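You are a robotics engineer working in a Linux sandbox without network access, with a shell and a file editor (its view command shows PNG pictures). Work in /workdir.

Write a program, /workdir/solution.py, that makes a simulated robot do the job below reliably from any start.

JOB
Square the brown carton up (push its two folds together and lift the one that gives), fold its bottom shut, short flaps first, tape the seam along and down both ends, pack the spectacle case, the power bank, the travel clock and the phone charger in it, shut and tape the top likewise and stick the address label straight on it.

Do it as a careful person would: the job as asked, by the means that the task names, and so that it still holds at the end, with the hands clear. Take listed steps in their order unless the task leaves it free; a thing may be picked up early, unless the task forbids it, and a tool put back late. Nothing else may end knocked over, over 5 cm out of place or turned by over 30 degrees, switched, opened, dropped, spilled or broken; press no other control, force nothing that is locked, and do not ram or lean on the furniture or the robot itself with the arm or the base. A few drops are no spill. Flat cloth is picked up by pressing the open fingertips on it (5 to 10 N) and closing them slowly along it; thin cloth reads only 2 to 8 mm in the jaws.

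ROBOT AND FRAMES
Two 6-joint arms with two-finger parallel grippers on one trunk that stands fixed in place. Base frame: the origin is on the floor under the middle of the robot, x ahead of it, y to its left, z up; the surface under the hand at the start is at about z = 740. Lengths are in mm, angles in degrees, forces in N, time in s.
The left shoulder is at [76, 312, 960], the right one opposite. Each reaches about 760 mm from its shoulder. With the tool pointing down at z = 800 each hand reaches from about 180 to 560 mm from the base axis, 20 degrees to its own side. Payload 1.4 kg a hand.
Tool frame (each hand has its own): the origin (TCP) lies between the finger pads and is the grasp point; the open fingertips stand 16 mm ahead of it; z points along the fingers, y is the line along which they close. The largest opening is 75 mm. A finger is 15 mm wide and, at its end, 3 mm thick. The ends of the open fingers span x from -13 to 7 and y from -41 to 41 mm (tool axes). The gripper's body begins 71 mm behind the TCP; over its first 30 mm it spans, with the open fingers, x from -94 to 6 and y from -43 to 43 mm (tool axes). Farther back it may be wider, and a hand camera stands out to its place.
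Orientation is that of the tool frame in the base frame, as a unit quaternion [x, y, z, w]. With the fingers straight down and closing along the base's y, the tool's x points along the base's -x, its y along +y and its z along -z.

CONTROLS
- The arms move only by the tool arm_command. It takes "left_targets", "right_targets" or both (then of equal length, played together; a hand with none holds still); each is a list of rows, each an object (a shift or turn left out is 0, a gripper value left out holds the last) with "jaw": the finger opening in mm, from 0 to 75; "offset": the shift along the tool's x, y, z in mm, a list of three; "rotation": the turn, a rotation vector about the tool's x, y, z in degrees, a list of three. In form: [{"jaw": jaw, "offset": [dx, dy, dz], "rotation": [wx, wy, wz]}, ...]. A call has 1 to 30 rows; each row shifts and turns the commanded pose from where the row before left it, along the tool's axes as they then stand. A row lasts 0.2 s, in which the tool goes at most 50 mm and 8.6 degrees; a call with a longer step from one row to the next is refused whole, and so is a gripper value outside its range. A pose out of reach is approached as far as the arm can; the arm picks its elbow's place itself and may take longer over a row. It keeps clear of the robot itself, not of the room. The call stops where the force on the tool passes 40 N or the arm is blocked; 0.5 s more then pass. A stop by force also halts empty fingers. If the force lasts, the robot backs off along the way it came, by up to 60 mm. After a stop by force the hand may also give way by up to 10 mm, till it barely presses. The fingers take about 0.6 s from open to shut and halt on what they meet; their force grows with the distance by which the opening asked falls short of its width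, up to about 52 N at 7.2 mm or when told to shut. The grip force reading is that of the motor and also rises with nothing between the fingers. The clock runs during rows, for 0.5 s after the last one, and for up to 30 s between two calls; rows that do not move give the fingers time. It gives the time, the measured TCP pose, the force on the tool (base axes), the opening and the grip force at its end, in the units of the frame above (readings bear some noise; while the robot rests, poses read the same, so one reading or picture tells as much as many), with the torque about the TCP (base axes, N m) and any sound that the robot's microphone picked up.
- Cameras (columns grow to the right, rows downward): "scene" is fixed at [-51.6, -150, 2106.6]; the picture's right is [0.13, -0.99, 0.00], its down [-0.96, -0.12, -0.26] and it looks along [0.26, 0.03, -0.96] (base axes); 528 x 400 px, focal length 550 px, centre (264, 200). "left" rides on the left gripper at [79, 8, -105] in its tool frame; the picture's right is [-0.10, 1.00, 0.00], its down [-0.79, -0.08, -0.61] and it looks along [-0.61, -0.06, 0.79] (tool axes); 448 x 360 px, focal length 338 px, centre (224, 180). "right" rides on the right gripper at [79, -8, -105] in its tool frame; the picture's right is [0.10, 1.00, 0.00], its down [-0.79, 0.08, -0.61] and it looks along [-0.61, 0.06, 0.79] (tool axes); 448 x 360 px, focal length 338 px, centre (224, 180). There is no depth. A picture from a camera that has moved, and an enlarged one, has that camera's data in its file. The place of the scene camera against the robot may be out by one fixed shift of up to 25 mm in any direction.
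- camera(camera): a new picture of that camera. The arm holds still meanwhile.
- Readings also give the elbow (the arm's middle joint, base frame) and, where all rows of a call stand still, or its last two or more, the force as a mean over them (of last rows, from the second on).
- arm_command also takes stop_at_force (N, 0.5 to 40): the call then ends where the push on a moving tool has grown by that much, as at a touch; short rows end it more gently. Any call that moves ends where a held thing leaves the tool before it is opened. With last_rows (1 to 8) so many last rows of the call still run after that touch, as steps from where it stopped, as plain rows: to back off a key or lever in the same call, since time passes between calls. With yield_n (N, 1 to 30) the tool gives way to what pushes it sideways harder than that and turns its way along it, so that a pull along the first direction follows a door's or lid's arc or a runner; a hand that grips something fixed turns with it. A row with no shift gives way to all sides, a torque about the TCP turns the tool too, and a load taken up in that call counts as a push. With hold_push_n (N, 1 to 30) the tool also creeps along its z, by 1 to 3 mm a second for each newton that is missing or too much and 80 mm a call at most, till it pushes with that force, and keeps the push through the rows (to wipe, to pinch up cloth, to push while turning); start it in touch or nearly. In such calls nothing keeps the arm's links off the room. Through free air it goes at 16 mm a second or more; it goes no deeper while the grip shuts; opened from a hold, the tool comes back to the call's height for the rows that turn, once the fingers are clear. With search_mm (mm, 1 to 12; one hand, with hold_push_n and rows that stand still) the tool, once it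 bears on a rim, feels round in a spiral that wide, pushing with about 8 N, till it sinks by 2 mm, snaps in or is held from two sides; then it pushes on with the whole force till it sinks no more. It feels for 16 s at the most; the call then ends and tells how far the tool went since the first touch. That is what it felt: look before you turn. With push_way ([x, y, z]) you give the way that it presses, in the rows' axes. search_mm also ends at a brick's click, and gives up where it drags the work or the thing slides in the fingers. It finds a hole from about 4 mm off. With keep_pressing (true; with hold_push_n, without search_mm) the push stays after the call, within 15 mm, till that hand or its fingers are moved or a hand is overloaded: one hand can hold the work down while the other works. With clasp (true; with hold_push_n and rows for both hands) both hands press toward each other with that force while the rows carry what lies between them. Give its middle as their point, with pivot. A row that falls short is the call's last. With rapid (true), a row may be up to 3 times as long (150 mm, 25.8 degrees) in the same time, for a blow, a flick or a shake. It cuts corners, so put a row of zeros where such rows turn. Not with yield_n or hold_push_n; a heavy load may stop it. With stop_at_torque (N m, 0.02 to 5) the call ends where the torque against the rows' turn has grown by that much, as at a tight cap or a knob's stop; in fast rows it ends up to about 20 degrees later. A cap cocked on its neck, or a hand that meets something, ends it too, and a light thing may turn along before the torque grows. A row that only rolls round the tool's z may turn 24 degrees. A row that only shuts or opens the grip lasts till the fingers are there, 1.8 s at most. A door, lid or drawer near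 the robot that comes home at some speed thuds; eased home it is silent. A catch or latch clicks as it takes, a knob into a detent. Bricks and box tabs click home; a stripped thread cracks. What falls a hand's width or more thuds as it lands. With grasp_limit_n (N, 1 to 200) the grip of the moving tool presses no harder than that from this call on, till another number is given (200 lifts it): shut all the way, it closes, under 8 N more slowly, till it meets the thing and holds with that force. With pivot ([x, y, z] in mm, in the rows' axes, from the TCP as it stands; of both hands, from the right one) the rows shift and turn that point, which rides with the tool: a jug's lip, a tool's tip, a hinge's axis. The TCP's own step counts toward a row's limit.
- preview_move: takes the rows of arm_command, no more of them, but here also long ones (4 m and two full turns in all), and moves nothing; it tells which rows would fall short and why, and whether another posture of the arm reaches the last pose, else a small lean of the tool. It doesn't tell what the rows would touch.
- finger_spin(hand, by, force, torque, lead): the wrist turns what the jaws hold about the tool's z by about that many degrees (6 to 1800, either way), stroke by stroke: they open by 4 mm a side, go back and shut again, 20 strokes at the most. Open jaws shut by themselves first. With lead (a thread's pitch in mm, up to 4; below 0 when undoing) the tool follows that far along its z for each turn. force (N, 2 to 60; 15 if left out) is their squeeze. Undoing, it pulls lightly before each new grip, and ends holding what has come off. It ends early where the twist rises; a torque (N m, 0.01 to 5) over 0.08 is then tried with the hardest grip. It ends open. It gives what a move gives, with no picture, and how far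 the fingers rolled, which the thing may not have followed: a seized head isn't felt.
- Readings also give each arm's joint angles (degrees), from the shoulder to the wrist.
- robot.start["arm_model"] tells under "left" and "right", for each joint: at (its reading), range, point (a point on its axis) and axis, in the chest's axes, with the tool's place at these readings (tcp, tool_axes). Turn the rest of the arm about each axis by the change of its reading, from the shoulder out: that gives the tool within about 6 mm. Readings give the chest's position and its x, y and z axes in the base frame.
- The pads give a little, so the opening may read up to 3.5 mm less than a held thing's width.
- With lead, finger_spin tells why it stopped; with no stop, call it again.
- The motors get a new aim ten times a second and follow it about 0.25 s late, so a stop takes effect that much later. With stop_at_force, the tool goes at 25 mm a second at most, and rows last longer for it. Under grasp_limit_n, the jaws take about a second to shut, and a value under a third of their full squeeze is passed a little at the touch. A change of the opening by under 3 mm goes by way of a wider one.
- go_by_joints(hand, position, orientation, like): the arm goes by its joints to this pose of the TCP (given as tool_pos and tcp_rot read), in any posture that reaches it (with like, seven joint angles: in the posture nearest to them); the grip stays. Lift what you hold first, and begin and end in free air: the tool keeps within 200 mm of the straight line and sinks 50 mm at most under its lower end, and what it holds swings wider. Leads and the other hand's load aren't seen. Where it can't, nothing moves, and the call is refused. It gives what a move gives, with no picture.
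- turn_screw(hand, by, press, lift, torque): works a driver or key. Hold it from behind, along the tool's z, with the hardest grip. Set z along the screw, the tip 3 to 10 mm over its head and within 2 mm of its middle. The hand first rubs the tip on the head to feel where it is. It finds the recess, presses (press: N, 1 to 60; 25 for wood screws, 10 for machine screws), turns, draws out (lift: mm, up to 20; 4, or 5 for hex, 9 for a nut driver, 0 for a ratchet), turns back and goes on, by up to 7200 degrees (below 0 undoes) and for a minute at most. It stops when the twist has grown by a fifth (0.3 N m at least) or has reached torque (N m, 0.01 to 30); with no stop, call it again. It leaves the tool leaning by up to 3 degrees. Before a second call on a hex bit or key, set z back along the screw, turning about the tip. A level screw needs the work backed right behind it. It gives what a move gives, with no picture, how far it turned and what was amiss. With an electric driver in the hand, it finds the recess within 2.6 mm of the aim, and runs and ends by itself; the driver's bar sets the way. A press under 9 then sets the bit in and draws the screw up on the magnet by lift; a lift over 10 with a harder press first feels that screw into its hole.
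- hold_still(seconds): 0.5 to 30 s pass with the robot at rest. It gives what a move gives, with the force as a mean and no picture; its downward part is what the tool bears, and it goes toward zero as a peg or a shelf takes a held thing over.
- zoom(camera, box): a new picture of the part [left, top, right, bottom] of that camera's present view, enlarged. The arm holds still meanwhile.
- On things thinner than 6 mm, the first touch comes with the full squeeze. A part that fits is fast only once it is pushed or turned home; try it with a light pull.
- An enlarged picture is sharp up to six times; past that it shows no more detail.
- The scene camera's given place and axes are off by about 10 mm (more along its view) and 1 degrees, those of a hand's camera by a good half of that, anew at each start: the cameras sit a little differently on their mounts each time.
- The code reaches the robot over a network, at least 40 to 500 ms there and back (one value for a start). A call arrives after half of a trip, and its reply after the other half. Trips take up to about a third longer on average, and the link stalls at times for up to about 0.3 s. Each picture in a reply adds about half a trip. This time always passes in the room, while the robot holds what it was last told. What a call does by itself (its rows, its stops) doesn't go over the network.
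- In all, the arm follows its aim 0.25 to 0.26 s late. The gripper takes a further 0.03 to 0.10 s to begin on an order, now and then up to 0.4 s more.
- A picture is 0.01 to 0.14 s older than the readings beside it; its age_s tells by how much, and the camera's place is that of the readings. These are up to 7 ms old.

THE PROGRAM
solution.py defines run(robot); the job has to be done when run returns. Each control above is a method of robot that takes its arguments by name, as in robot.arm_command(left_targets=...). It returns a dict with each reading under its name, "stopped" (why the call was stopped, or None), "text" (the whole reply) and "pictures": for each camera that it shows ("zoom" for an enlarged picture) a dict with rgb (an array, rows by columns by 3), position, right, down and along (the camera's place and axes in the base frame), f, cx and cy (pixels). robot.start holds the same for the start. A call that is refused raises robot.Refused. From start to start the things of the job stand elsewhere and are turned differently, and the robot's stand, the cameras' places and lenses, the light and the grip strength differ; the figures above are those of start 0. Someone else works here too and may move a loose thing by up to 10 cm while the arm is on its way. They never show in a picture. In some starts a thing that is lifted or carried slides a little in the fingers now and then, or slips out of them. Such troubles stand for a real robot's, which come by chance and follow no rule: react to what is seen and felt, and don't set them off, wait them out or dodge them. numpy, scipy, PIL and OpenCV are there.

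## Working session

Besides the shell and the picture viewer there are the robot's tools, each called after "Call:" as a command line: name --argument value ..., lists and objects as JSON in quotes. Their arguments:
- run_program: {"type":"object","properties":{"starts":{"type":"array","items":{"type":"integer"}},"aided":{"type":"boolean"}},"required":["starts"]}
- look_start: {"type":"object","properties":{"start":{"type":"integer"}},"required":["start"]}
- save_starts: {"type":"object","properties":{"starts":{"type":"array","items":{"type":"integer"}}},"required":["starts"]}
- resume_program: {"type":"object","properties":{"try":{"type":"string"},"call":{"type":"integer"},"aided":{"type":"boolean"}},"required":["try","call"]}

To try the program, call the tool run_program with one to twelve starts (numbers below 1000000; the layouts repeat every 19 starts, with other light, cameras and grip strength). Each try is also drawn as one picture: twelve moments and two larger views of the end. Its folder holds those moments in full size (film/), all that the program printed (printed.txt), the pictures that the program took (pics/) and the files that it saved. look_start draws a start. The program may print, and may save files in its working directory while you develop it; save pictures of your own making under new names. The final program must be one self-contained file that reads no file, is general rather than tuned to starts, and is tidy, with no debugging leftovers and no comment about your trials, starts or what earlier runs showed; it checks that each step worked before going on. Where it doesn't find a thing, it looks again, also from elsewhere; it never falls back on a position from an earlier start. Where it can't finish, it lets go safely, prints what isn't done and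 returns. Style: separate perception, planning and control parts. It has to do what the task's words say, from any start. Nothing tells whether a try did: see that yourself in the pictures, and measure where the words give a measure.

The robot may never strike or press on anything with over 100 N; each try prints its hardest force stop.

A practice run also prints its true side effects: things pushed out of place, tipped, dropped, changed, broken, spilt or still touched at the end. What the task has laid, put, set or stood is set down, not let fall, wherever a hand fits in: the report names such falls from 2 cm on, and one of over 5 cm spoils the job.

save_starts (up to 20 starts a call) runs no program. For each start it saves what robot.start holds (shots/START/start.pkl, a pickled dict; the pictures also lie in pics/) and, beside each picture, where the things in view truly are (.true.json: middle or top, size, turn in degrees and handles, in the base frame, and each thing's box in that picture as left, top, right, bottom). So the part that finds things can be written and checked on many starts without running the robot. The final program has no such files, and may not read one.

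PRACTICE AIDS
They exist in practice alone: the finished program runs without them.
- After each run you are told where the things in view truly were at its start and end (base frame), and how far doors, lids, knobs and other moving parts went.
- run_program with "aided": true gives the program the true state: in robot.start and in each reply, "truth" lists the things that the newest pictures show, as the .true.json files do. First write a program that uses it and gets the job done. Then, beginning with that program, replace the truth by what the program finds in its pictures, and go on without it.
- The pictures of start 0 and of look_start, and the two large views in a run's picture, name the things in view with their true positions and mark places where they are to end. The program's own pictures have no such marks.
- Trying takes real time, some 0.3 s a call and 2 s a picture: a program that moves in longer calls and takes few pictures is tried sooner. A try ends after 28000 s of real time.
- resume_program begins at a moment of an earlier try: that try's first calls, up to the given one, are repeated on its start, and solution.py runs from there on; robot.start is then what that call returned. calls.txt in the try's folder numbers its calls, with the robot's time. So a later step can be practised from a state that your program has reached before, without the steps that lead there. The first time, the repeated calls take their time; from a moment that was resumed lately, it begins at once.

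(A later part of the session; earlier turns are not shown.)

```bash
cd /workdir && ls && wc -l src/*.py
```

```text
build.sh
dev
pics
runs
shots
solution.py
src
start0
states
v
   165 src/10_geometry.py
   188 src/20_robot.py
   157 src/30_things.py
   174 src/40_views.py
   210 src/45_finding.py
   172 src/50_planning.py
   300 src/55_movements.py
   191 src/60_control.py
   212 src/65_handling.py
   415 src/70_job.py
  2184 total
```

```bash
cd /workdir && cat src/70_job.py
```

```text
# ======================================================================================================
# THE JOB
# ======================================================================================================

class Job(Worker):
    """The steps of the job."""

    def __init__(self, robot):
        super().__init__(robot)
        self.station = None         # where the carton stands while it is worked on
        self.gun_home = None
        self.views = []             # the pictures taken for the calibration

    def calibrate(self):
        """Learns the arms' and the cameras' errors from pictures of the leaflet, and where that stands."""
        obstacles = self.planner.obstacles
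        obstacles['unseen things'] = [Box(shift(600, 0, TABLE), vec(600, 1500, 100))]
        obstacles['leaflet'] = [Box(shift(830, -250, TABLE), vec(300, 350, 300))]
        obstacles['unseen back'] = [Box(shift(740, 0, 1000), vec(100, 1500, 900))]
        calibration, views, target = Calibration(self.hands), [], vec(600, -230, TABLE + 130)
        for _ in range(3):
            tours = [self.planner.varied_look_postures(hand, target, 11) for hand in self.hands]
            for postures in zip(*tours):
                self.travel(dict(zip(self.hands, postures)), OPEN, rest=2)
                views += [self.driver.view(hand) for hand in self.hands]
            matches = matched_features(views)
            miss = calibration.fit(views, matches)
            self.leaflet = find_leaflet(feature_points(views, matches, 0.8), 3, self.rng)
            dbg('cal', len(matches[0]), '%.2f' % miss, self.leaflet.pose[:3, 3], self.leaflet.half, self.leaflet.pose[:3, 2] * 10, T('carton leaflet'))
            if self.leaflet and len(matches[0]) > 1500 and miss < 0.8:
                obstacles['leaflet'] = [self.leaflet]
                obstacles['unseen back'] = [Box(shift(self.leaflet.pose[0, 3] + 210, 0, 1000), vec(100, 1500, 900))]
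                self.views = views
                return
            target = self.leaflet.pose[:3, 3] if self.leaflet else target + (0, 200, 0)
        raise Setback('the cameras could not be calibrated')

    def leaflet_foot(self, y):
        """The x at which the leaflet meets the table."""
        normal, middle = self.leaflet.pose[:3, 2], self.leaflet.pose[:3, 3]
        return middle[0] - normal[1:] @ (vec(y, TABLE) - middle[1:]) / normal[0]

    def survey(self):
        """Finds the table's edges and all the things."""
        views = self.sweep_table()
        Calibration(self.hands).fit(self.views + views, matched_features(self.views + views))
        self.views = []
        for hand in self.hands:
            hand.table_tint = table_tint([view for view in views if view.arm is hand])
        self.table = TableTop(views, self.leaflet.pose[0, 3] + 20)
        keep('survey', (views, self.leaflet))
        dbg('table', self.table.outline.min(0), self.table.outline.max(0))
        missing = [thing for thing in (self.feeder, self.gun, *self.items) if not self.spot(thing, views)]
        if missing:
            self.seek(missing)
        self.gun_home = self.gun.pose
        middle = self.leaflet.pose[1, 3]
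        rough, _ = find_carton(Carton(self.leaflet_foot(middle) - 170, middle), views, roam=120)
        self.note(rough)
        self.lay_out()

    def lay_out(self):
        """Chooses the carton's station, in reach of both arms between the table's edge and the leaflet."""
        right_end = self.table.outline[:, 0, 1].min()
        self.planner.obstacles['unseen things'] = [Box(shift(700, right_end - 215, TABLE), vec(700, 200, 200))]
        y = -122.0
        x = next(x for x in range(415, 600, 5) if self.table.room([(x - WIDTH / 2, y)]) > 22)
        self.station = min(x, self.leaflet_foot(y) - WIDTH / 2 - 16), y, 1.5
        dbg('station', self.station)

    def make_room(self):
        """Moves aside the items that lie where the hands and the carton will need to be."""
        fold = on_table(self.carton.x, self.carton.y, self.carton.yaw) @ shift(y=Squaring.FOLD)
        zones = [Box(fold @ shift(30, -100), vec(80, 210, 200)), Box(fold @ shift(0, -100), vec(135, 140, 200)),
                 Box(on_table(*self.station) @ shift(-20, -100), vec(125, 270, 200))]
        for item in sorted(self.items, key=lambda item: -item.pose[1, 3]):
            if min(zone.distance(item.solids()[0]).min() for zone in zones) < 0:
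                self.stand_aside(self.right)
                self.move_item(self.left, item, product(range(240, 560, 30), range(40, 400, 30)),
                               lambda pose: self.crowding(item, pose, zones) + norm(pose[:2, 3] - (340, 200)) / 200)

    def plan_squaring(self):
        def paths(**settings):
            way = Squaring(self.carton, **settings)
            return {self.left: [way.left(12, 40), way.left(12, 2), way.left(0, 2, (0, -18, -2)), way.left(angle=60),
                                way.left(angle=95)],
                    self.right: [way.right(20, 40), way.right(20, 2), way.right(0, 8, (0, 18, 0)), way.right(angle=60),
                                 way.right(angle=95)]}

        settings = dict(x=(0, 20), left_tilt=(35, 8), left_late_tilt=(53, 4), left_lean=(-5, 15), right_tilt=(35, 5),
                        right_lean=(-8, 12))
        chosen, cost = self.planner.best(paths, settings, ignore=('carton',), touching=('table',))
        dbg('squaring', chosen, cost)
        return Squaring(self.carton, **chosen)

    def square_up(self):
        """Pushes the folds together, lifts the right one and carries it well past square, as the card springs back."""
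        left, right, move = self.left, self.right, self.driver.move
        self.see_carton(self.carton)
        way = self.plan_squaring()

        def tips():
            return place(inv(way.frame), [left.tip, right.tip])

        self.travel({left: way.left(12, 45), right: way.right(16, 45)}, 0)
        move({left: way.left(12, 12), right: way.right(16, 12)}, BRISK)
        move({left: way.left(12, -2, (0, 0, -3)), right: way.right(16, -2, (0, 0, -3))}, CREEP, rest=1)
        (_, stop, left_level), (_, _, right_level) = tips()
        dbg('levels', tips().ravel())
        move({right: way.right(14, right_level + 7)}, CREEP)
        self.driver.settle(right, tolerance=0.8)
        move({right: way.right(6, right_level + 7)}, CREEP)
        self.driver.settle(right, tolerance=0.8)
        way.left_fold = stop
        move({right: way.right(-3, right_level + 7, (0, 2, 0))}, CREEP)
        at_left, at_right = tips()
        dbg('contact', tips().ravel())
        out = stop - at_right[1] - 2 * way.FOLD

        def both(angle, force):
            push = force * way.diagonal(angle)
            return {left: way.left(0, left_level, -push - 2 * UP, angle),
                    right: way.right(out, right_level + np.interp(angle, (0, 90), (7, -2)), push, angle)}

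        for angle, force in ((0, 18), (10, 18), (18, 14), (28, 9), (40, 5), (60, 2), (75, 2), (90, 2)):
            move(both(angle, force), rest=2 * (force > 15))
            dbg(angle, force, tips().ravel(), tr())
            if np.abs(right.error() @ way.frame[:3, :3])[1] > 45:
                move({hand: hand.here() for hand in self.hands}, BRISK)
                move({hand: hand.aim.moved((0, 20 * hand.side, 50)) for hand in self.hands})
                raise Setback('the fingers slid off the fold')

        def over(angle, force):
            return way.right(out, right_level - 2, force * unit(vec(0, cos(angle), -sin(angle) - 2 * (angle > 136))), angle)

        move({right: over(95, 4)})
        move({left: [left.here(), left.here().moved(along(way.frame, 0, 25, 50))]})
        move({left: left.aim.moved(along(way.frame, -30, 130, 80))}, BRISK)
        move({right: [over(angle, 4 - (angle > 136)) for angle in (105, 115, 125, 135, 141, 146)]})
        dbg('over', tips().ravel(), tr())
        self.driver.wait(16)
        move({right: [over(angle, 0) for angle in (135, 125, 105, 85)]})
        move({right: right.aim.moved(along(way.frame, 0, -50, 40))})
        x, y, _ = place(way.frame, (0, way.left_fold - LENGTH / 2 - 10, 0))
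        self.see_carton(replace(self.carton, x=x, y=y, corner=87.0), loose=(10,))
        if self.carton.corner < 78:
            raise Setback('the carton sprang back')

    def stationed(self, carton, turned=0.0):
        """The carton as it would be at its station, drawn back from there if it would touch the leaflet."""
        x, y, yaw = self.station
        placed = replace(carton, x=x, y=y, yaw=yaw + turned, corner=90.0)
        return replace(placed, x=x + min(self.leaflet_foot(y) - 10 - np.vstack(placed.solids())[:, 0].max(), 0))

    def at_station(self, slack=1.0):
        distance, angle = apart(self.carton.pose, self.stationed(self.carton).pose)
        return distance < 12 * slack and angle < 2 * slack and abs(self.carton.corner - 90) < 4

    def set_straight(self, slack=1.0):
        """Clasps the carton and sets it down again till it stands square at its station."""
        for _ in range(3):
            if not self.at_station(slack):
                self.tumble(0)

    def tumble(self, angle=90, **outcome):
        """Turns the carton over by an angle and sets it down at its station."""
        def way_for(yaw, **settings):
            return Tumble(self.carton, self.stationed(replace(self.carton, **outcome), yaw * angle / 90), angle, **settings)

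        def paths(**settings):
            way = way_for(**settings)
            return self.both(lambda side: way.approach(side)[:1] + way.carry(side)[::2] + way.leave(side)[2:])

        def penalty(**settings):
            return 2 * shortfall(self.leaflet.distance(way_for(**settings).swept()).min(), 8 + angle / 9)

        chosen, cost = self.planner.best(paths, dict(Tumble.SETTINGS, yaw=(0, 14)), penalty, ignore=('carton',))
        dbg('tumble', chosen, cost)
        if cost > 15 and angle and not self.at_station(2):
            self.tumble(0)
            return self.tumble(angle, **outcome)
        way = way_for(**chosen)
        self.travel(self.both(lambda side: way.approach(side)[0]), way.JAW)
        self.driver.move(self.both(lambda side: way.approach(side)[1:] + way.carry(side)[:2]))
        span = norm(self.left.tip - self.right.tip)
        dbg('span', span, self.left.error(), self.right.error(), tr())
        self.driver.move(self.both(lambda side: way.carry(side)[2:-2]), 70)
        dbg('turned', norm(self.left.tip - self.right.tip), self.left.error(), self.right.error(), tr())
        self.driver.move(self.both(lambda side: way.carry(side)[-2:]), CREEP)
        dbg('down', norm(self.left.tip - self.right.tip), self.left.error(), self.right.error(), tr())
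        self.driver.move(self.both(way.leave))
        self.see_carton(way.after, loose=(5,))

    def shift_gun(self, pose_for, settings, paths_for=lambda pose: []):
        """Lifts the gun a little and lays it down at the best of the poses that some settings give."""
        def paths(tilt, **others):
            pose = pose_for(**others)
            return {self.right: [Aim(at @ gun_grip(tilt), Gun.JAW) for at in (self.gun.pose, pose)] + paths_for(pose)}

        def plan():
            chosen, cost = self.planner.best(
                paths, dict(tilt=(0, 15), **settings), lambda tilt, **others: self.gun_crowding(pose_for(**others)),
                ignore=(self.gun.name,), touching=('table',), alone=True)
            dbg('gun shift', chosen, cost)
            return gun_grip(chosen.pop('tilt')), pose_for(**chosen)

        self.set_down(self.right, self.gun, *self.pick_up(self.right, self.gun, plan))

    def gun_crowding(self, pose):
        centres, radii = place(pose, Gun.SPHERES[:, :3]), Gun.SPHERES[:, 3]
        flat = on_table(self.carton.x, self.carton.y, self.carton.yaw)
        others = [self.leaflet, *self.planner.obstacles['unseen things'], Box(on_table(*self.station), vec(130, 250, 200)),
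                  Box(flat, vec(110, Squaring.FOLD + 85, 200))]
        return (shortfall(self.table.room([place(pose, Gun.MASS_CENTRE)]), 40)
                + shortfall(min((box.distance(centres) - radii).min() for box in others), 25))

    def ready_gun(self):
        """Turns the gun on the table, if need be, so that the wrist can take it the way round that taping needs."""
        def taking(pose):
            return [Aim(pose @ Taping.GRIP, Gun.JAW).moved(up * UP) for up in (0, self.HOVER)]

        def pose_for(x, y, turned):
            return shift(x, y) @ self.gun.pose @ shift(*Gun.ROLL) @ rz(turned) @ shift(*-vec(*Gun.ROLL))

        strain = self.planner.strain({self.right: taking(self.gun.pose)}, (self.gun.name,), ('table',), alone=True)
        if strain + self.gun_crowding(self.gun.pose) > 1:
            self.shift_gun(pose_for, dict(x=(0, 60), y=(0, 60), turned=(20, 30)), lambda pose: taking(pose @ rz(-3)))

    def return_gun(self):
        """Lays the gun back as it was found."""
        distance, angle = apart(self.gun.pose @ shift(*Gun.MASS_CENTRE), self.gun_home @ shift(*Gun.MASS_CENTRE))
        if distance > 20 or angle > 10:
            self.shift_gun(lambda: self.gun_home, {})

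    def fold(self, folding):
        """Folds two opposite flaps in, far and long enough for their creases to take a set."""
        self.set_straight(2)
        chosen, cost = self.planner.best(lambda **settings: self.both(folding(self.carton, **settings).outline),
                                         folding.SETTINGS, lambda **settings: folding(self.carton, **settings).penalty(),
                                         ignore=('carton',))
        dbg('fold', chosen, cost)
        way = folding(self.carton, **chosen)
        self.travel(self.both(way.approach), 0)
        for stage in way.STAGES:
            self.driver.move(self.both(lambda side: way.aim(side, *stage)))
            dbg(stage, self.left.error(), self.right.error(), tr())
        self.driver.wait(8)
        self.driver.move(self.both(way.leave))
        dbg('left', tr())
        self.see_carton(way.folded_to(way.RESTING), loose=(3, 15, 15))

    def hold_shut(self):
        """Presses both long flaps down with the left fingers, one on each side of the seam."""
        self.set_straight()
        chosen, cost = self.planner.best(lambda **settings: {self.left: holding_down(self.carton, **settings)},
                                         dict(tilt=(42, 5)), ignore=('carton',), alone=True)
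        dbg('hold', chosen, cost)
        first, *further = holding_down(self.carton, **chosen)
        self.travel({self.left: first}, first.jaw)
        for aim in further:
            self.driver.move({self.left: aim})
            dbg('hold', self.left.error(), tr())
        self.see_carton(replace(self.carton, flaps=(90,) * 4), hands=[self.right])

    def roll(self, aims, speed=SLOW):
        """Rolls the gun along a part of its way and makes sure that the roller has got there."""
        self.driver.move({self.right: aims}, speed, rest=1)
        dbg('roll', place(inv(self.carton.top), place(self.right.pose, self.right.aim.at)), self.right.error(), ''.join(s[0] for s in self.driver.sounds), tr())
        if norm(self.right.error()) > 20:
            raise Setback('the roller left its way')

    def tape(self):
        """Lays one strip up the right wall, along the seam and down the left wall."""
        way = self.plan_taping()
        self.pick_up(self.right, self.gun, lambda: (way.grip,))
        far, near = way.approach()
        self.travel({self.right: far}, speed=1.5 * BRISK)
        self.driver.move({self.right: near})
        self.driver.settle(self.right, tolerance=1.5)
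        self.lay_strip(way)
        self.set_down(self.right, self.gun, way.grip, self.gun.pose)
        self.see_carton(self.carton)

    def lay_strip(self, way):
        left, right, move = self.left, self.right, self.driver.move
        (over, *pinning), (easing, *parting) = way.pinning(), way.parting()
        self.roll(way.up_the_wall())
        self.roll(way.onto_the_top(), CREEP)
        self.roll(way.first_half())
        keep('gun', (self.driver.view(left), right.pose @ inv(way.grip), self.carton))
        move({left: [left.here(), left.here().moved((0, 25, 35))]})
        self.stand_aside(left)
        self.roll(way.second_half())
        self.roll(way.off_the_top(), CREEP)
        self.travel({left: over}, 0)
        move({left: pinning})
        self.roll(way.down_the_wall(), 1.5 * CREEP)
        move({right: easing})
        move({left: [left.here(), over]})
        self.stand_aside(left)
        self.roll(parting)

    def plan_taping(self):
        def paths(**settings):
            way = Taping(self.carton, **settings)
            self.right.load = self.gun.load(way.grip)
            over, _, pressing = way.pinning()
            return {self.left: [aside(1), aside(1), over, pressing, pressing],
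                    self.right: [way.up_the_wall()[1], *way.off_the_top()[::2], *way.down_the_wall()]}

        chosen, cost = self.planner.best(paths, Taping.SETTINGS, ignore=(self.gun.name,), touching=('carton', 'table'))
        dbg('taping', chosen, cost)
        self.right.load = Load()
        return Taping(self.carton, **chosen)

    def pack(self, item):
        """Sets an item down in its place in the carton. The left hand fetches it if the right one cannot reach it."""
        chosen, cost = self.planner.best(lambda yaw: {self.right: Packing(self.carton, item, yaw).way_in()},
                                         dict(yaw=(0, 2.5)), ignore=('carton', *Packing.SLOTS), alone=True)
        dbg('packing', item.name, chosen, cost)
        way = Packing(self.carton, item, **chosen)
        if self.best_side(self.right, item, item.pose, way.grip)[1] > 3:
            def penalty(pose):
                return (self.crowding(item, pose, room=25) + self.best_side(self.right, item, pose, way.grip)[1]
                        + (norm(pose[:2, 3] - (320, 70)) / 60) ** 2)

            self.stand_aside(self.right)
            self.move_item(self.left, item, product(range(240, 480, 30), range(10, 170, 30)), penalty)
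        self.stand_aside(self.left)
        self.pick_up(self.right, item, lambda: self.best_side(self.right, item, item.pose, way.grip))
        entry, *further = way.way_in()
        self.travel({self.right: entry}, speed=1.5 * BRISK)
        self.driver.settle(self.right, tolerance=2)
        self.driver.move({self.right: further}, 1.5 * SLOW)
        self.driver.settle(self.right, tolerance=2)
        self.driver.move({self.right: way.aim(-5)}, 1.5 * CREEP)
        dbg('placed', self.right.error(), tr(item.name, 'brown carton'))
        self.right.load = Load()
        if self.driver.grip(self.right, item.width + 7) < item.width + 5.5:
            self.driver.grip(self.right, self.right.width - 1.5)    # or the fingers would wedge in the carton
        self.driver.move({self.right: further[-1]})
        if item is self.items[0]:
            self.driver.move({self.right: way.making_room()})
        self.driver.move({self.right: [further[0], entry]}, BRISK)
        dbg('out', tr(item.name, 'brown carton'))
        item.pose = way.pose
        self.note(item)
        self.see_carton(self.carton)

    def stick_label(self):
        """The left hand lays the label on the top; the right one pins its far end and then presses it on."""
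        left, right, move = self.left, self.right, self.driver.move
        self.inspect(left, self.feeder)
        plans = []
        for flip in (-1, 1):
            def paths(**settings):
                way = Labelling(self.feeder, self.carton, flip, **settings)
                return {left: way.to_feeder() + way.from_feeder() + way.laying() + way.leaving()}

            chosen, cost = self.planner.best(paths, Labelling.SETTINGS, ignore=(self.feeder.name, 'carton'), alone=True)
            dbg('label', flip, chosen, cost)
            plans.append((Labelling(self.feeder, self.carton, flip, **chosen), cost))
        way, _ = min(plans, key=lambda plan: plan[1])
        self.stand_aside(right)
        first, *further = way.to_feeder()
        self.travel({left: first}, first.jaw)
        move({left: further})
        self.driver.settle(left)
        self.driver.grip(left, 0)
        move({left: way.from_feeder()})
        left.load = way.load()
        dbg('taken', tr('address label'))
        first, *further = way.laying()
        self.travel({left: first}, speed=BRISK)
        self.driver.settle(left)
        move({left: further}, CREEP)
        left.load = Load()
        dbg('laid', left.error(), tr('address label', 'brown carton'))
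        chosen, cost = self.planner.best(lambda **settings: {right: way.pressing(38, 0, **settings)},
                                         dict(tilt=(25, 10), lean=(-10, 15)), touching=('carton',))
        dbg('press', chosen, cost)
        over, *down = way.pressing(38, 0, **chosen)
        self.travel({right: over}, 0)
        move({right: down})
        self.driver.grip(left, 10)
        move({left: way.leaving()}, CREEP)
        dbg('left', left.error(), tr('address label', 'brown carton'))
        self.stand_aside(left)
        move({right: [down[0], over]})
        for x in (0, -38):
            over, *down = way.pressing(x, 0, **chosen)
            move({right: [over, *down]}, rest=2)
            move({right: [down[0], over]})
        dbg('pressed', tr('address label', 'brown carton'))
        self.see_carton(self.carton)

    def steps(self):
        def shutting(end):
            return [(f'folding the short {end} flaps', lambda: self.fold(ShortFolding)),
                    (f'folding the long {end} flaps', lambda: self.fold(LongFolding)),
                    (f'holding the {end} shut', self.hold_shut), (f'taping the {end}', self.tape)]

        return [('calibrating', self.calibrate), ('finding the things', self.survey), ('making room', self.make_room),
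                ('laying the tape gun ready', self.ready_gun), ('squaring the carton up', self.square_up),
                ('standing it up', lambda: self.tumble(lying=False)), *shutting('bottom'),
                ('laying the carton down', lambda: self.tumble(lying=True, other_end_shut=True, flaps=(0,) * 4)),
                ('standing it on its bottom', lambda: self.tumble(lying=False)),
                *[(f'packing the {item.name}', lambda item=item: self.pack(item)) for item in self.items],
                *shutting('top'), ('sticking the label on', self.stick_label), ('laying the tape gun back', self.return_gun)]


def run(robot):
    job = Job(robot)
    for name, step in job.steps():
        step()
```

```bash
cd /workdir && cat src/55_movements.py
```

```text
UP = vec(0, 0, 1)


def tip_aim(frame, point, attitude, jaw=None, force=(0, 0, 0)):
    """An aim with the fingertips at a point. The point, the attitude and the force are given in a frame."""
    return Aim(frame @ shift(*point) @ attitude @ shift(*-TIP), jaw, along(frame, *force))


def aside(side):
    """Where a hand is out of the way, up and out to its own side."""
    return Aim(shift(270, 380 * side, 1020) @ ry(-15) @ DOWN, 0)


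def shortfall(value, wanted):
    """A cost for a clearance in mm that is less than wanted."""
    return max(wanted - value, 0) ** 2 / 12


def item_grip(item, quarters, tilt=0.0, roll=0.0, offset=0.0):
    """The tool's pose in an item's frame for a grip across it, with the fingertips just clear of the table."""
    return rz(90 * quarters) @ shift(offset, 0, 21.5 + item.size[2] / 10 + 0.45 * abs(roll)) @ rx(roll) @ ry(tilt) @ DOWN


class Squaring:
    """The left fingertips stop the flat carton's left fold while the right ones lift the other and carry it over."""

    FOLD = (LENGTH + WIDTH) / 2

    def __init__(self, carton, x, left_tilt, left_late_tilt, left_lean, right_tilt, right_lean):
        self.frame = on_table(carton.x, carton.y, carton.yaw) @ shift(x)
        self.left_tilts, self.left_lean = (left_tilt, left_late_tilt), left_lean
        self.right_attitude = rx(right_tilt) @ ry(right_lean) @ DOWN
        self.left_fold = self.FOLD

    def left(self, out=0.0, up=0.0, force=(0, 0, 0), angle=0.0):
        late = np.interp(angle, (35, 60), (0, 1))
        attitude = rx(-np.interp(late, (0, 1), self.left_tilts)) @ ry(self.left_lean) @ DOWN
        return tip_aim(self.frame, (0, self.left_fold + out, up + 2 * late), attitude, 0, force)

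    def right(self, out=0.0, up=0.0, force=(0, 0, 0), angle=0.0):
        point = (0, self.left_fold - LENGTH - WIDTH * cos(angle) - out, WIDTH * sin(angle) + up)
        return tip_aim(self.frame, point, self.right_attitude, 0, force)

    @staticmethod
    def diagonal(angle):
        """The way from the right fold to the left one."""
        return unit(vec(0, LENGTH + WIDTH * cos(angle), -WIDTH * sin(angle)))


class Tumble:
    """Both hands clasp the carton's end walls, turn it over by an angle, away from the robot, and set it down."""

    JAW, CLASP = 62.0, 7.0
    TILTS = {1: 57.0, -1: 53.0}         # any steeper, and the hands' bodies would meet the walls
    SETTINGS = dict(middle=(-20, 20), short_by=(0, 7), x=(0, 12), z=(0, 12), turning_x=(0, 25))

    def __init__(self, before, after, angle, middle, short_by, x, z, turning_x):
        self.before, self.after, self.angle, self.turning_x = before, after, angle, after.x + turning_x
        self.sweep = max(angle - abs(short_by), 0)      # the carton tips the rest of the way as it is set down
        self.first, self.spot = middle - self.sweep / 2, (x, z)
        self.corners = place(inv(shift(*before.pose[:3, 3]) @ rz(before.yaw)), np.vstack(before.solids()))
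        self.edge = self.corners[place(ry(45), self.corners)[:, 2].argmin()]

    def frame(self, station):
        """The level frame in the carton's middle, placed as if the carton rolled home over its lower edge."""
        x, y, yaw, angle, lift = station
        ahead = (place(ry(self.angle), self.edge) - place(ry(max(angle, self.angle - 30)), self.edge))[0]
        return on_table(x, y, yaw) @ shift(ahead * (angle > 0), 0, lift - place(ry(angle), self.corners)[:, 2].min())

    def aim(self, side, station, out=0.0, up=0.0, clasp=0.0):
        angle = station[3]
        point = place(ry(angle), (self.spot[0], side * (LENGTH / 2 + CARD + 2 + out), self.spot[1])) + up * UP
        attitude = ry(self.first + min(angle, self.sweep)) @ rx(-side * self.TILTS[side]) @ rz(-90) @ DOWN
        return tip_aim(self.frame(station), point, attitude, self.JAW, (0, -side * clasp, 0.08 * clasp))

    def stations(self):
        """Place, angle turned and height over the table, from the clasp to the setting down."""
        a, b = self.before, self.after
        turning = [(self.turning_x, b.y, b.yaw, angle, 22) for angle in np.linspace(0.1, 1, 6) * self.sweep]
        return [(a.x, a.y, a.yaw, 0, 0), (a.x, a.y, a.yaw, 0, 28), *turning,
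                (b.x, b.y, b.yaw, self.sweep, 14), (b.x, b.y, b.yaw, self.sweep, 0), (b.x, b.y, b.yaw, self.angle, -1)]

    def swept(self):
        """The places that the carton's corners pass."""
        return np.vstack([place(self.frame(station) @ ry(station[3]), self.corners) for station in self.stations()[2:]])

    def approach(self, side):
        return [self.aim(side, self.stations()[0], *away) for away in ((45, 35), (22, 0), (0, 0))]

    def carry(self, side):
        return [self.aim(side, station, clasp=self.CLASP) for station in self.stations()]

    def leave(self, side):
        return [self.aim(side, self.stations()[-1], *away) for away in ((0, 2), (22, 5), (45, 25))]


class Folding:
    """Each hand's shut fingers fold one of two opposite flaps in, so that their pushes cancel."""

    REACH = 54.0        # from the crease to the fingertips
    FLAPS, STAGES, RESTING = {}, (), 0.0

    def __init__(self, carton, **settings):
        self.carton, self.settings = carton, settings

    def stance(self, side, angle):
        """The fingertips' shift along the crease and the tool's attitude, in the carton's axes."""
        raise NotImplementedError

    def aim(self, side, angle, force=0.0, off=0.0):
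        flap = inv(self.carton.pose) @ self.carton.flap(self.FLAPS[side], angle)
        aside, attitude = self.stance(side, angle)
        return tip_aim(self.carton.pose, place(flap, (4 + off, 0, self.REACH)) + aside, attitude, 0, along(flap, -force))

    def approach(self, side):
        return self.aim(side, self.STAGES[0][0], off=10).moved(35 * UP)

    def outline(self, side):
        return [self.approach(side)] + [self.aim(side, *stage) for stage in self.STAGES]

    def leave(self, side):
        back = [self.aim(side, angle) for angle, _ in self.STAGES[-2::-1] if angle > self.RESTING - 45]
        return back + [back[-1].moved(35 * UP)]

    def folded_to(self, angle):
        return replace(self.carton, flaps=tuple(angle if which in self.FLAPS.values() else before
                                                for which, before in enumerate(self.carton.flaps)))

    def penalty(self):
        """A cost for coming close to the carton with more than the fingers' ends."""
        gaps = {side: [] for side in self.FLAPS}
        for angle, _ in self.STAGES[::-3]:
            boxes = self.folded_to(angle).flap_boxes()
            for side in self.FLAPS:
                spheres = hand_spheres(side, 0)[6:]
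                centres = place(self.aim(side, angle).pose, spheres[:, :3])
                gaps[side] += [(box.distance(centres) - spheres[:, 3]).min() for box in boxes]
        return sum(shortfall(min(own), 6) for own in gaps.values())


class ShortFolding(Folding):
    FLAPS, RESTING = {1: LEFT, -1: RIGHT}, 88.0
    STAGES = ((-25, 0), (0, 0), (25, 1.5), (50, 3), (75, 4), (100, 4), (120, 4), (138, 4), (154, 4))    # angle, force
    SETTINGS = dict(x=(-25, 12), left_lean=(-5, 8), right_lean=(-5, 8), left_tilt=(10, 5), right_tilt=(8, 5))

    def stance(self, side, angle):
        hand = 'left' if side > 0 else 'right'
        tilt = np.interp(angle, (0, 100, 154), (35, 26, self.settings[hand + '_tilt']))
        return (self.settings['x'], 0, 0), rx(-side * tilt) @ ry(self.settings[hand + '_lean']) @ DOWN


class LongFolding(Folding):
    FLAPS, RESTING = {1: NEAR, -1: FAR}, 52.0
    STAGES = ((-18, 0), (0, 0), (12, 4), (28, 7), (48, 7.3), (68, 6.6), (84, 7), (91, 10))
    SETTINGS = dict(y=(0, 15), left_tilt=(42, 8), right_tilt=(42, 8), left_lean=(-18, 4), right_lean=(17, 4))

    def stance(self, side, angle):
        hand = 'left' if side > 0 else 'right'
        lean = self.settings[hand + '_lean'] * np.interp(angle, (-18, 0), (0.4, 1))
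        return (0, self.settings['y'], 0), ry(lean) @ rx(-side * self.settings[hand + '_tilt']) @ rz(-90 * side) @ DOWN


def holding_down(carton, tilt):
    """The left hand's way down onto the half shut long flaps, near the left end of the seam."""
    return [tip_aim(carton.top, (0, 85, height), rx(-tilt) @ rz(-90) @ DOWN, jaw, -force * UP)
            for height, jaw, force in ((85, 72, 0), (38, 72, 0), (22, 60, 7), (8, 44, 13), (1, 36, 18))]


def gun_grip(tilt, turned=False):
    """The tool's pose in the gun's frame for a grip on the handle. Turned, the fingers' narrow side faces the roll."""
    x, z = (-195, Gun.MIDDLE - 7) if turned else (-208 - 0.6 * max(tilt, 0), Gun.MIDDLE - 2)
    return shift(x, 30.8, z) @ rz(2.2 + 180 * turned) @ ry(tilt) @ DOWN


class Taping:
    """The roller's way up the right wall, along the seam and down the left wall.

    The soft arm cannot press on an edge without slipping off it, so the roller rounds each edge as its push fades.
    """

    SETTINGS = dict(tilt=(4, 5), last_lean=(82, 6), x=(-55, 8), y=(10, 35), yaw=(-68, 25), pitch=(-30, 12), roll=(25, 35))
    GRIP = gun_grip(4, turned=True)
    UPRIGHT = ry(90) @ rx(180)          # the gun with its roller down and the roll to the right
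    EDGE = LENGTH / 2 + CARD
    WALL, TOP, LOW = EDGE + Gun.ROLLER_RADIUS, Gun.ROLLER_RADIUS, -58.0     # places of the roller's axis

    def __init__(self, carton, tilt, last_lean, x, y, yaw, pitch, roll):
        self.frame, self.grip, self.last_lean = carton.top, gun_grip(tilt, turned=True), last_lean
        self.pinned_at, self.pinning_attitude = (x, y), rz(yaw) @ ry(pitch) @ rz(roll) @ DOWN

    def aim(self, y, z, lean, along_seam=0.0, down=0.0):
        gun = self.frame @ shift(0, y, z) @ rx(-lean) @ self.UPRIGHT @ shift(z=-Gun.MIDDLE)
        roller = tuple(place(inv(self.grip), Gun.MIDDLE * UP))
        return Aim(gun @ self.grip, None, along(self.frame, 0, along_seam, -down), roller)

    def approach(self):
        return [self.aim(-self.WALL - off, self.LOW, -24) for off in (70, 12)]

    def up_the_wall(self):
        return [self.aim(-self.WALL, z, lean, push) for z, lean, push
                in ((self.LOW, -24, 0), (self.LOW, -24, 4.5), (-20, -24, 4.5), (-6, -20, 3.5))]

    def onto_the_top(self):
        return [self.aim(-self.WALL, self.TOP, -19, 3.5), self.aim(18 - self.EDGE, self.TOP, -16, 1.2)]

    def first_half(self):
        """As far as is needed for the strip to keep the flaps shut."""
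        return [self.aim(y, self.TOP, -15, 0.6, 5.5) for y in (30 - self.EDGE, 25)]

    def second_half(self):
        return [self.aim(self.EDGE - 30, self.TOP, 55, down=5.5)]

    def off_the_top(self):
        return [self.aim(self.EDGE - 8, self.TOP, 74, down=3), self.aim(self.WALL + 1, -9, self.last_lean),
                self.aim(self.WALL + 1, -20, self.last_lean)]

    def down_the_wall(self):
        return [self.aim(self.WALL, z, self.last_lean, -4.5) for z in (-24, self.LOW - 6)]

    def parting(self):
        """Draws the gun off the left wall till the tape parts."""
        return [self.aim(self.WALL + off, self.LOW - 4, lean)
                for off, lean in ((4, self.last_lean), (12, 60), (50, 40), (100, 20), (125, 10))]

    def pinning(self):
        """The left fingertips' way, over the right arm, down onto the near flap, to keep the carton from sliding."""
        return [tip_aim(self.frame, (*self.pinned_at, up), self.pinning_attitude, 0, -force * UP)
                for up, force in ((35, 0), (2, 0), (0, 13))]


@dataclass
class Slot:
    """An item's place in the carton, and how the hand has to grip it and lean to fit in with it."""
    place: tuple
    offset: float
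    tilt: float = 0.0
    roll: float = 0.0


class Packing:
    """The right hand's way into the open carton with an item. The slots are clear of the short flaps' swing."""

    FLOOR = 2 * CARD + 0.6
    SLOTS = {'spectacle case': Slot((27, 0, 0), 7, roll=10), 'power bank': Slot((-19, -43, 0), -28, -6),
             'travel clock': Slot((-19, 41, 0), 15, 12), 'phone charger': Slot((-18, -15, 23), -7)}

    def __init__(self, carton, item, yaw):
        slot = self.SLOTS[item.name]
        self.grip, self.yaw = item_grip(item, 0, slot.tilt, 0, slot.offset), yaw
        self.frame = on_table(carton.x, carton.y, carton.yaw) @ shift(z=self.FLOOR)
        self.pose = self.frame @ shift(*slot.place) @ rz(yaw - 90)
        self.held = self.pose @ shift(z=0.4 * item.size[1] * sin(slot.roll)) @ rx(slot.roll)
        self.inward = along(self.frame, -14 * np.sign(slot.place[0]), 8 - slot.tilt)
        self.heights = vec(LONG_WALL + FLAP + 18, 75, 48) - slot.place[2]

    def aim(self, up, off_the_walls=False):
        return Aim(self.held @ self.grip, at=(0, 0, 0)).moved(up * UP + off_the_walls * self.inward)

    def way_in(self):
        return [self.aim(up, off) for up, off in zip(self.heights, (True, True, False))]

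    def making_room(self):
        """The shut fingers' way to slide the spectacle case up to the far wall, where the open hand does not fit."""
        return [tip_aim(self.frame, (x, -3, z), ry(-7) @ rz(self.yaw - 90) @ DOWN, 0)
                for x, z in ((10, 56), (-14, 52), (-14, 17), (20, 17), (8, 20), (8, 70))]


class Labelling:
    """The left hand takes the label by its free edge and lays it, drooping end first, beside the seam."""

    SETTINGS = dict(pitch=(27, 3), skew=(0, 12), roll=(0, 6), y=(0, 15))

    def __init__(self, feeder, carton, flip, pitch, skew, roll, y):
        self.edge = feeder.pose @ shift(-Feeder.LABEL[0] / 2, 0, Feeder.LABEL[2])
        self.target = carton.top @ shift(-28, y) @ rz(-90)
        self.attitude, self.roll = ry(pitch) @ rz(skew) @ ry(90) @ rz(90 * flip), roll

    def to_feeder(self):
        return [Aim(self.edge @ shift(x, 0, z) @ self.attitude @ rz(self.roll), 40) for x, z in ((-55, 22), (-1, 7))]

    def from_feeder(self):
        return [Aim(self.edge @ shift(x, 0, z) @ self.attitude @ rz(self.roll)) for x, z in ((-22, 13), (-75, 25), (-95, 95))]

    def load(self):
        drooping = [(reach, y, -0.7 * reach) for reach in (25, 55, 85) for y in (-22, 22)]
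        return Load(np.column_stack([place(inv(self.attitude), drooping), np.full(len(drooping), 16)]))

    def laying(self):
        return [Aim(self.target @ shift(x, 0, z) @ self.attitude)
                for x, z in ((-39, 110), (-39, 78), (-55, 51), (-65, 34), (-67, 21))]

    def leaving(self):
        return [Aim(self.target @ shift(x, 0, z) @ self.attitude) for x, z in ((-85, 20), (-105, 24), (-115, 55))]

    def pressing(self, x, y, tilt, lean):
        """The right fingertips' way down onto a point of the label."""
        attitude = rz(90) @ rx(tilt) @ ry(lean) @ DOWN
        return [tip_aim(self.target, (x, y, up), attitude, 0, -force * UP) for up, force in ((30, 0), (2, 0), (0, 9))]
```

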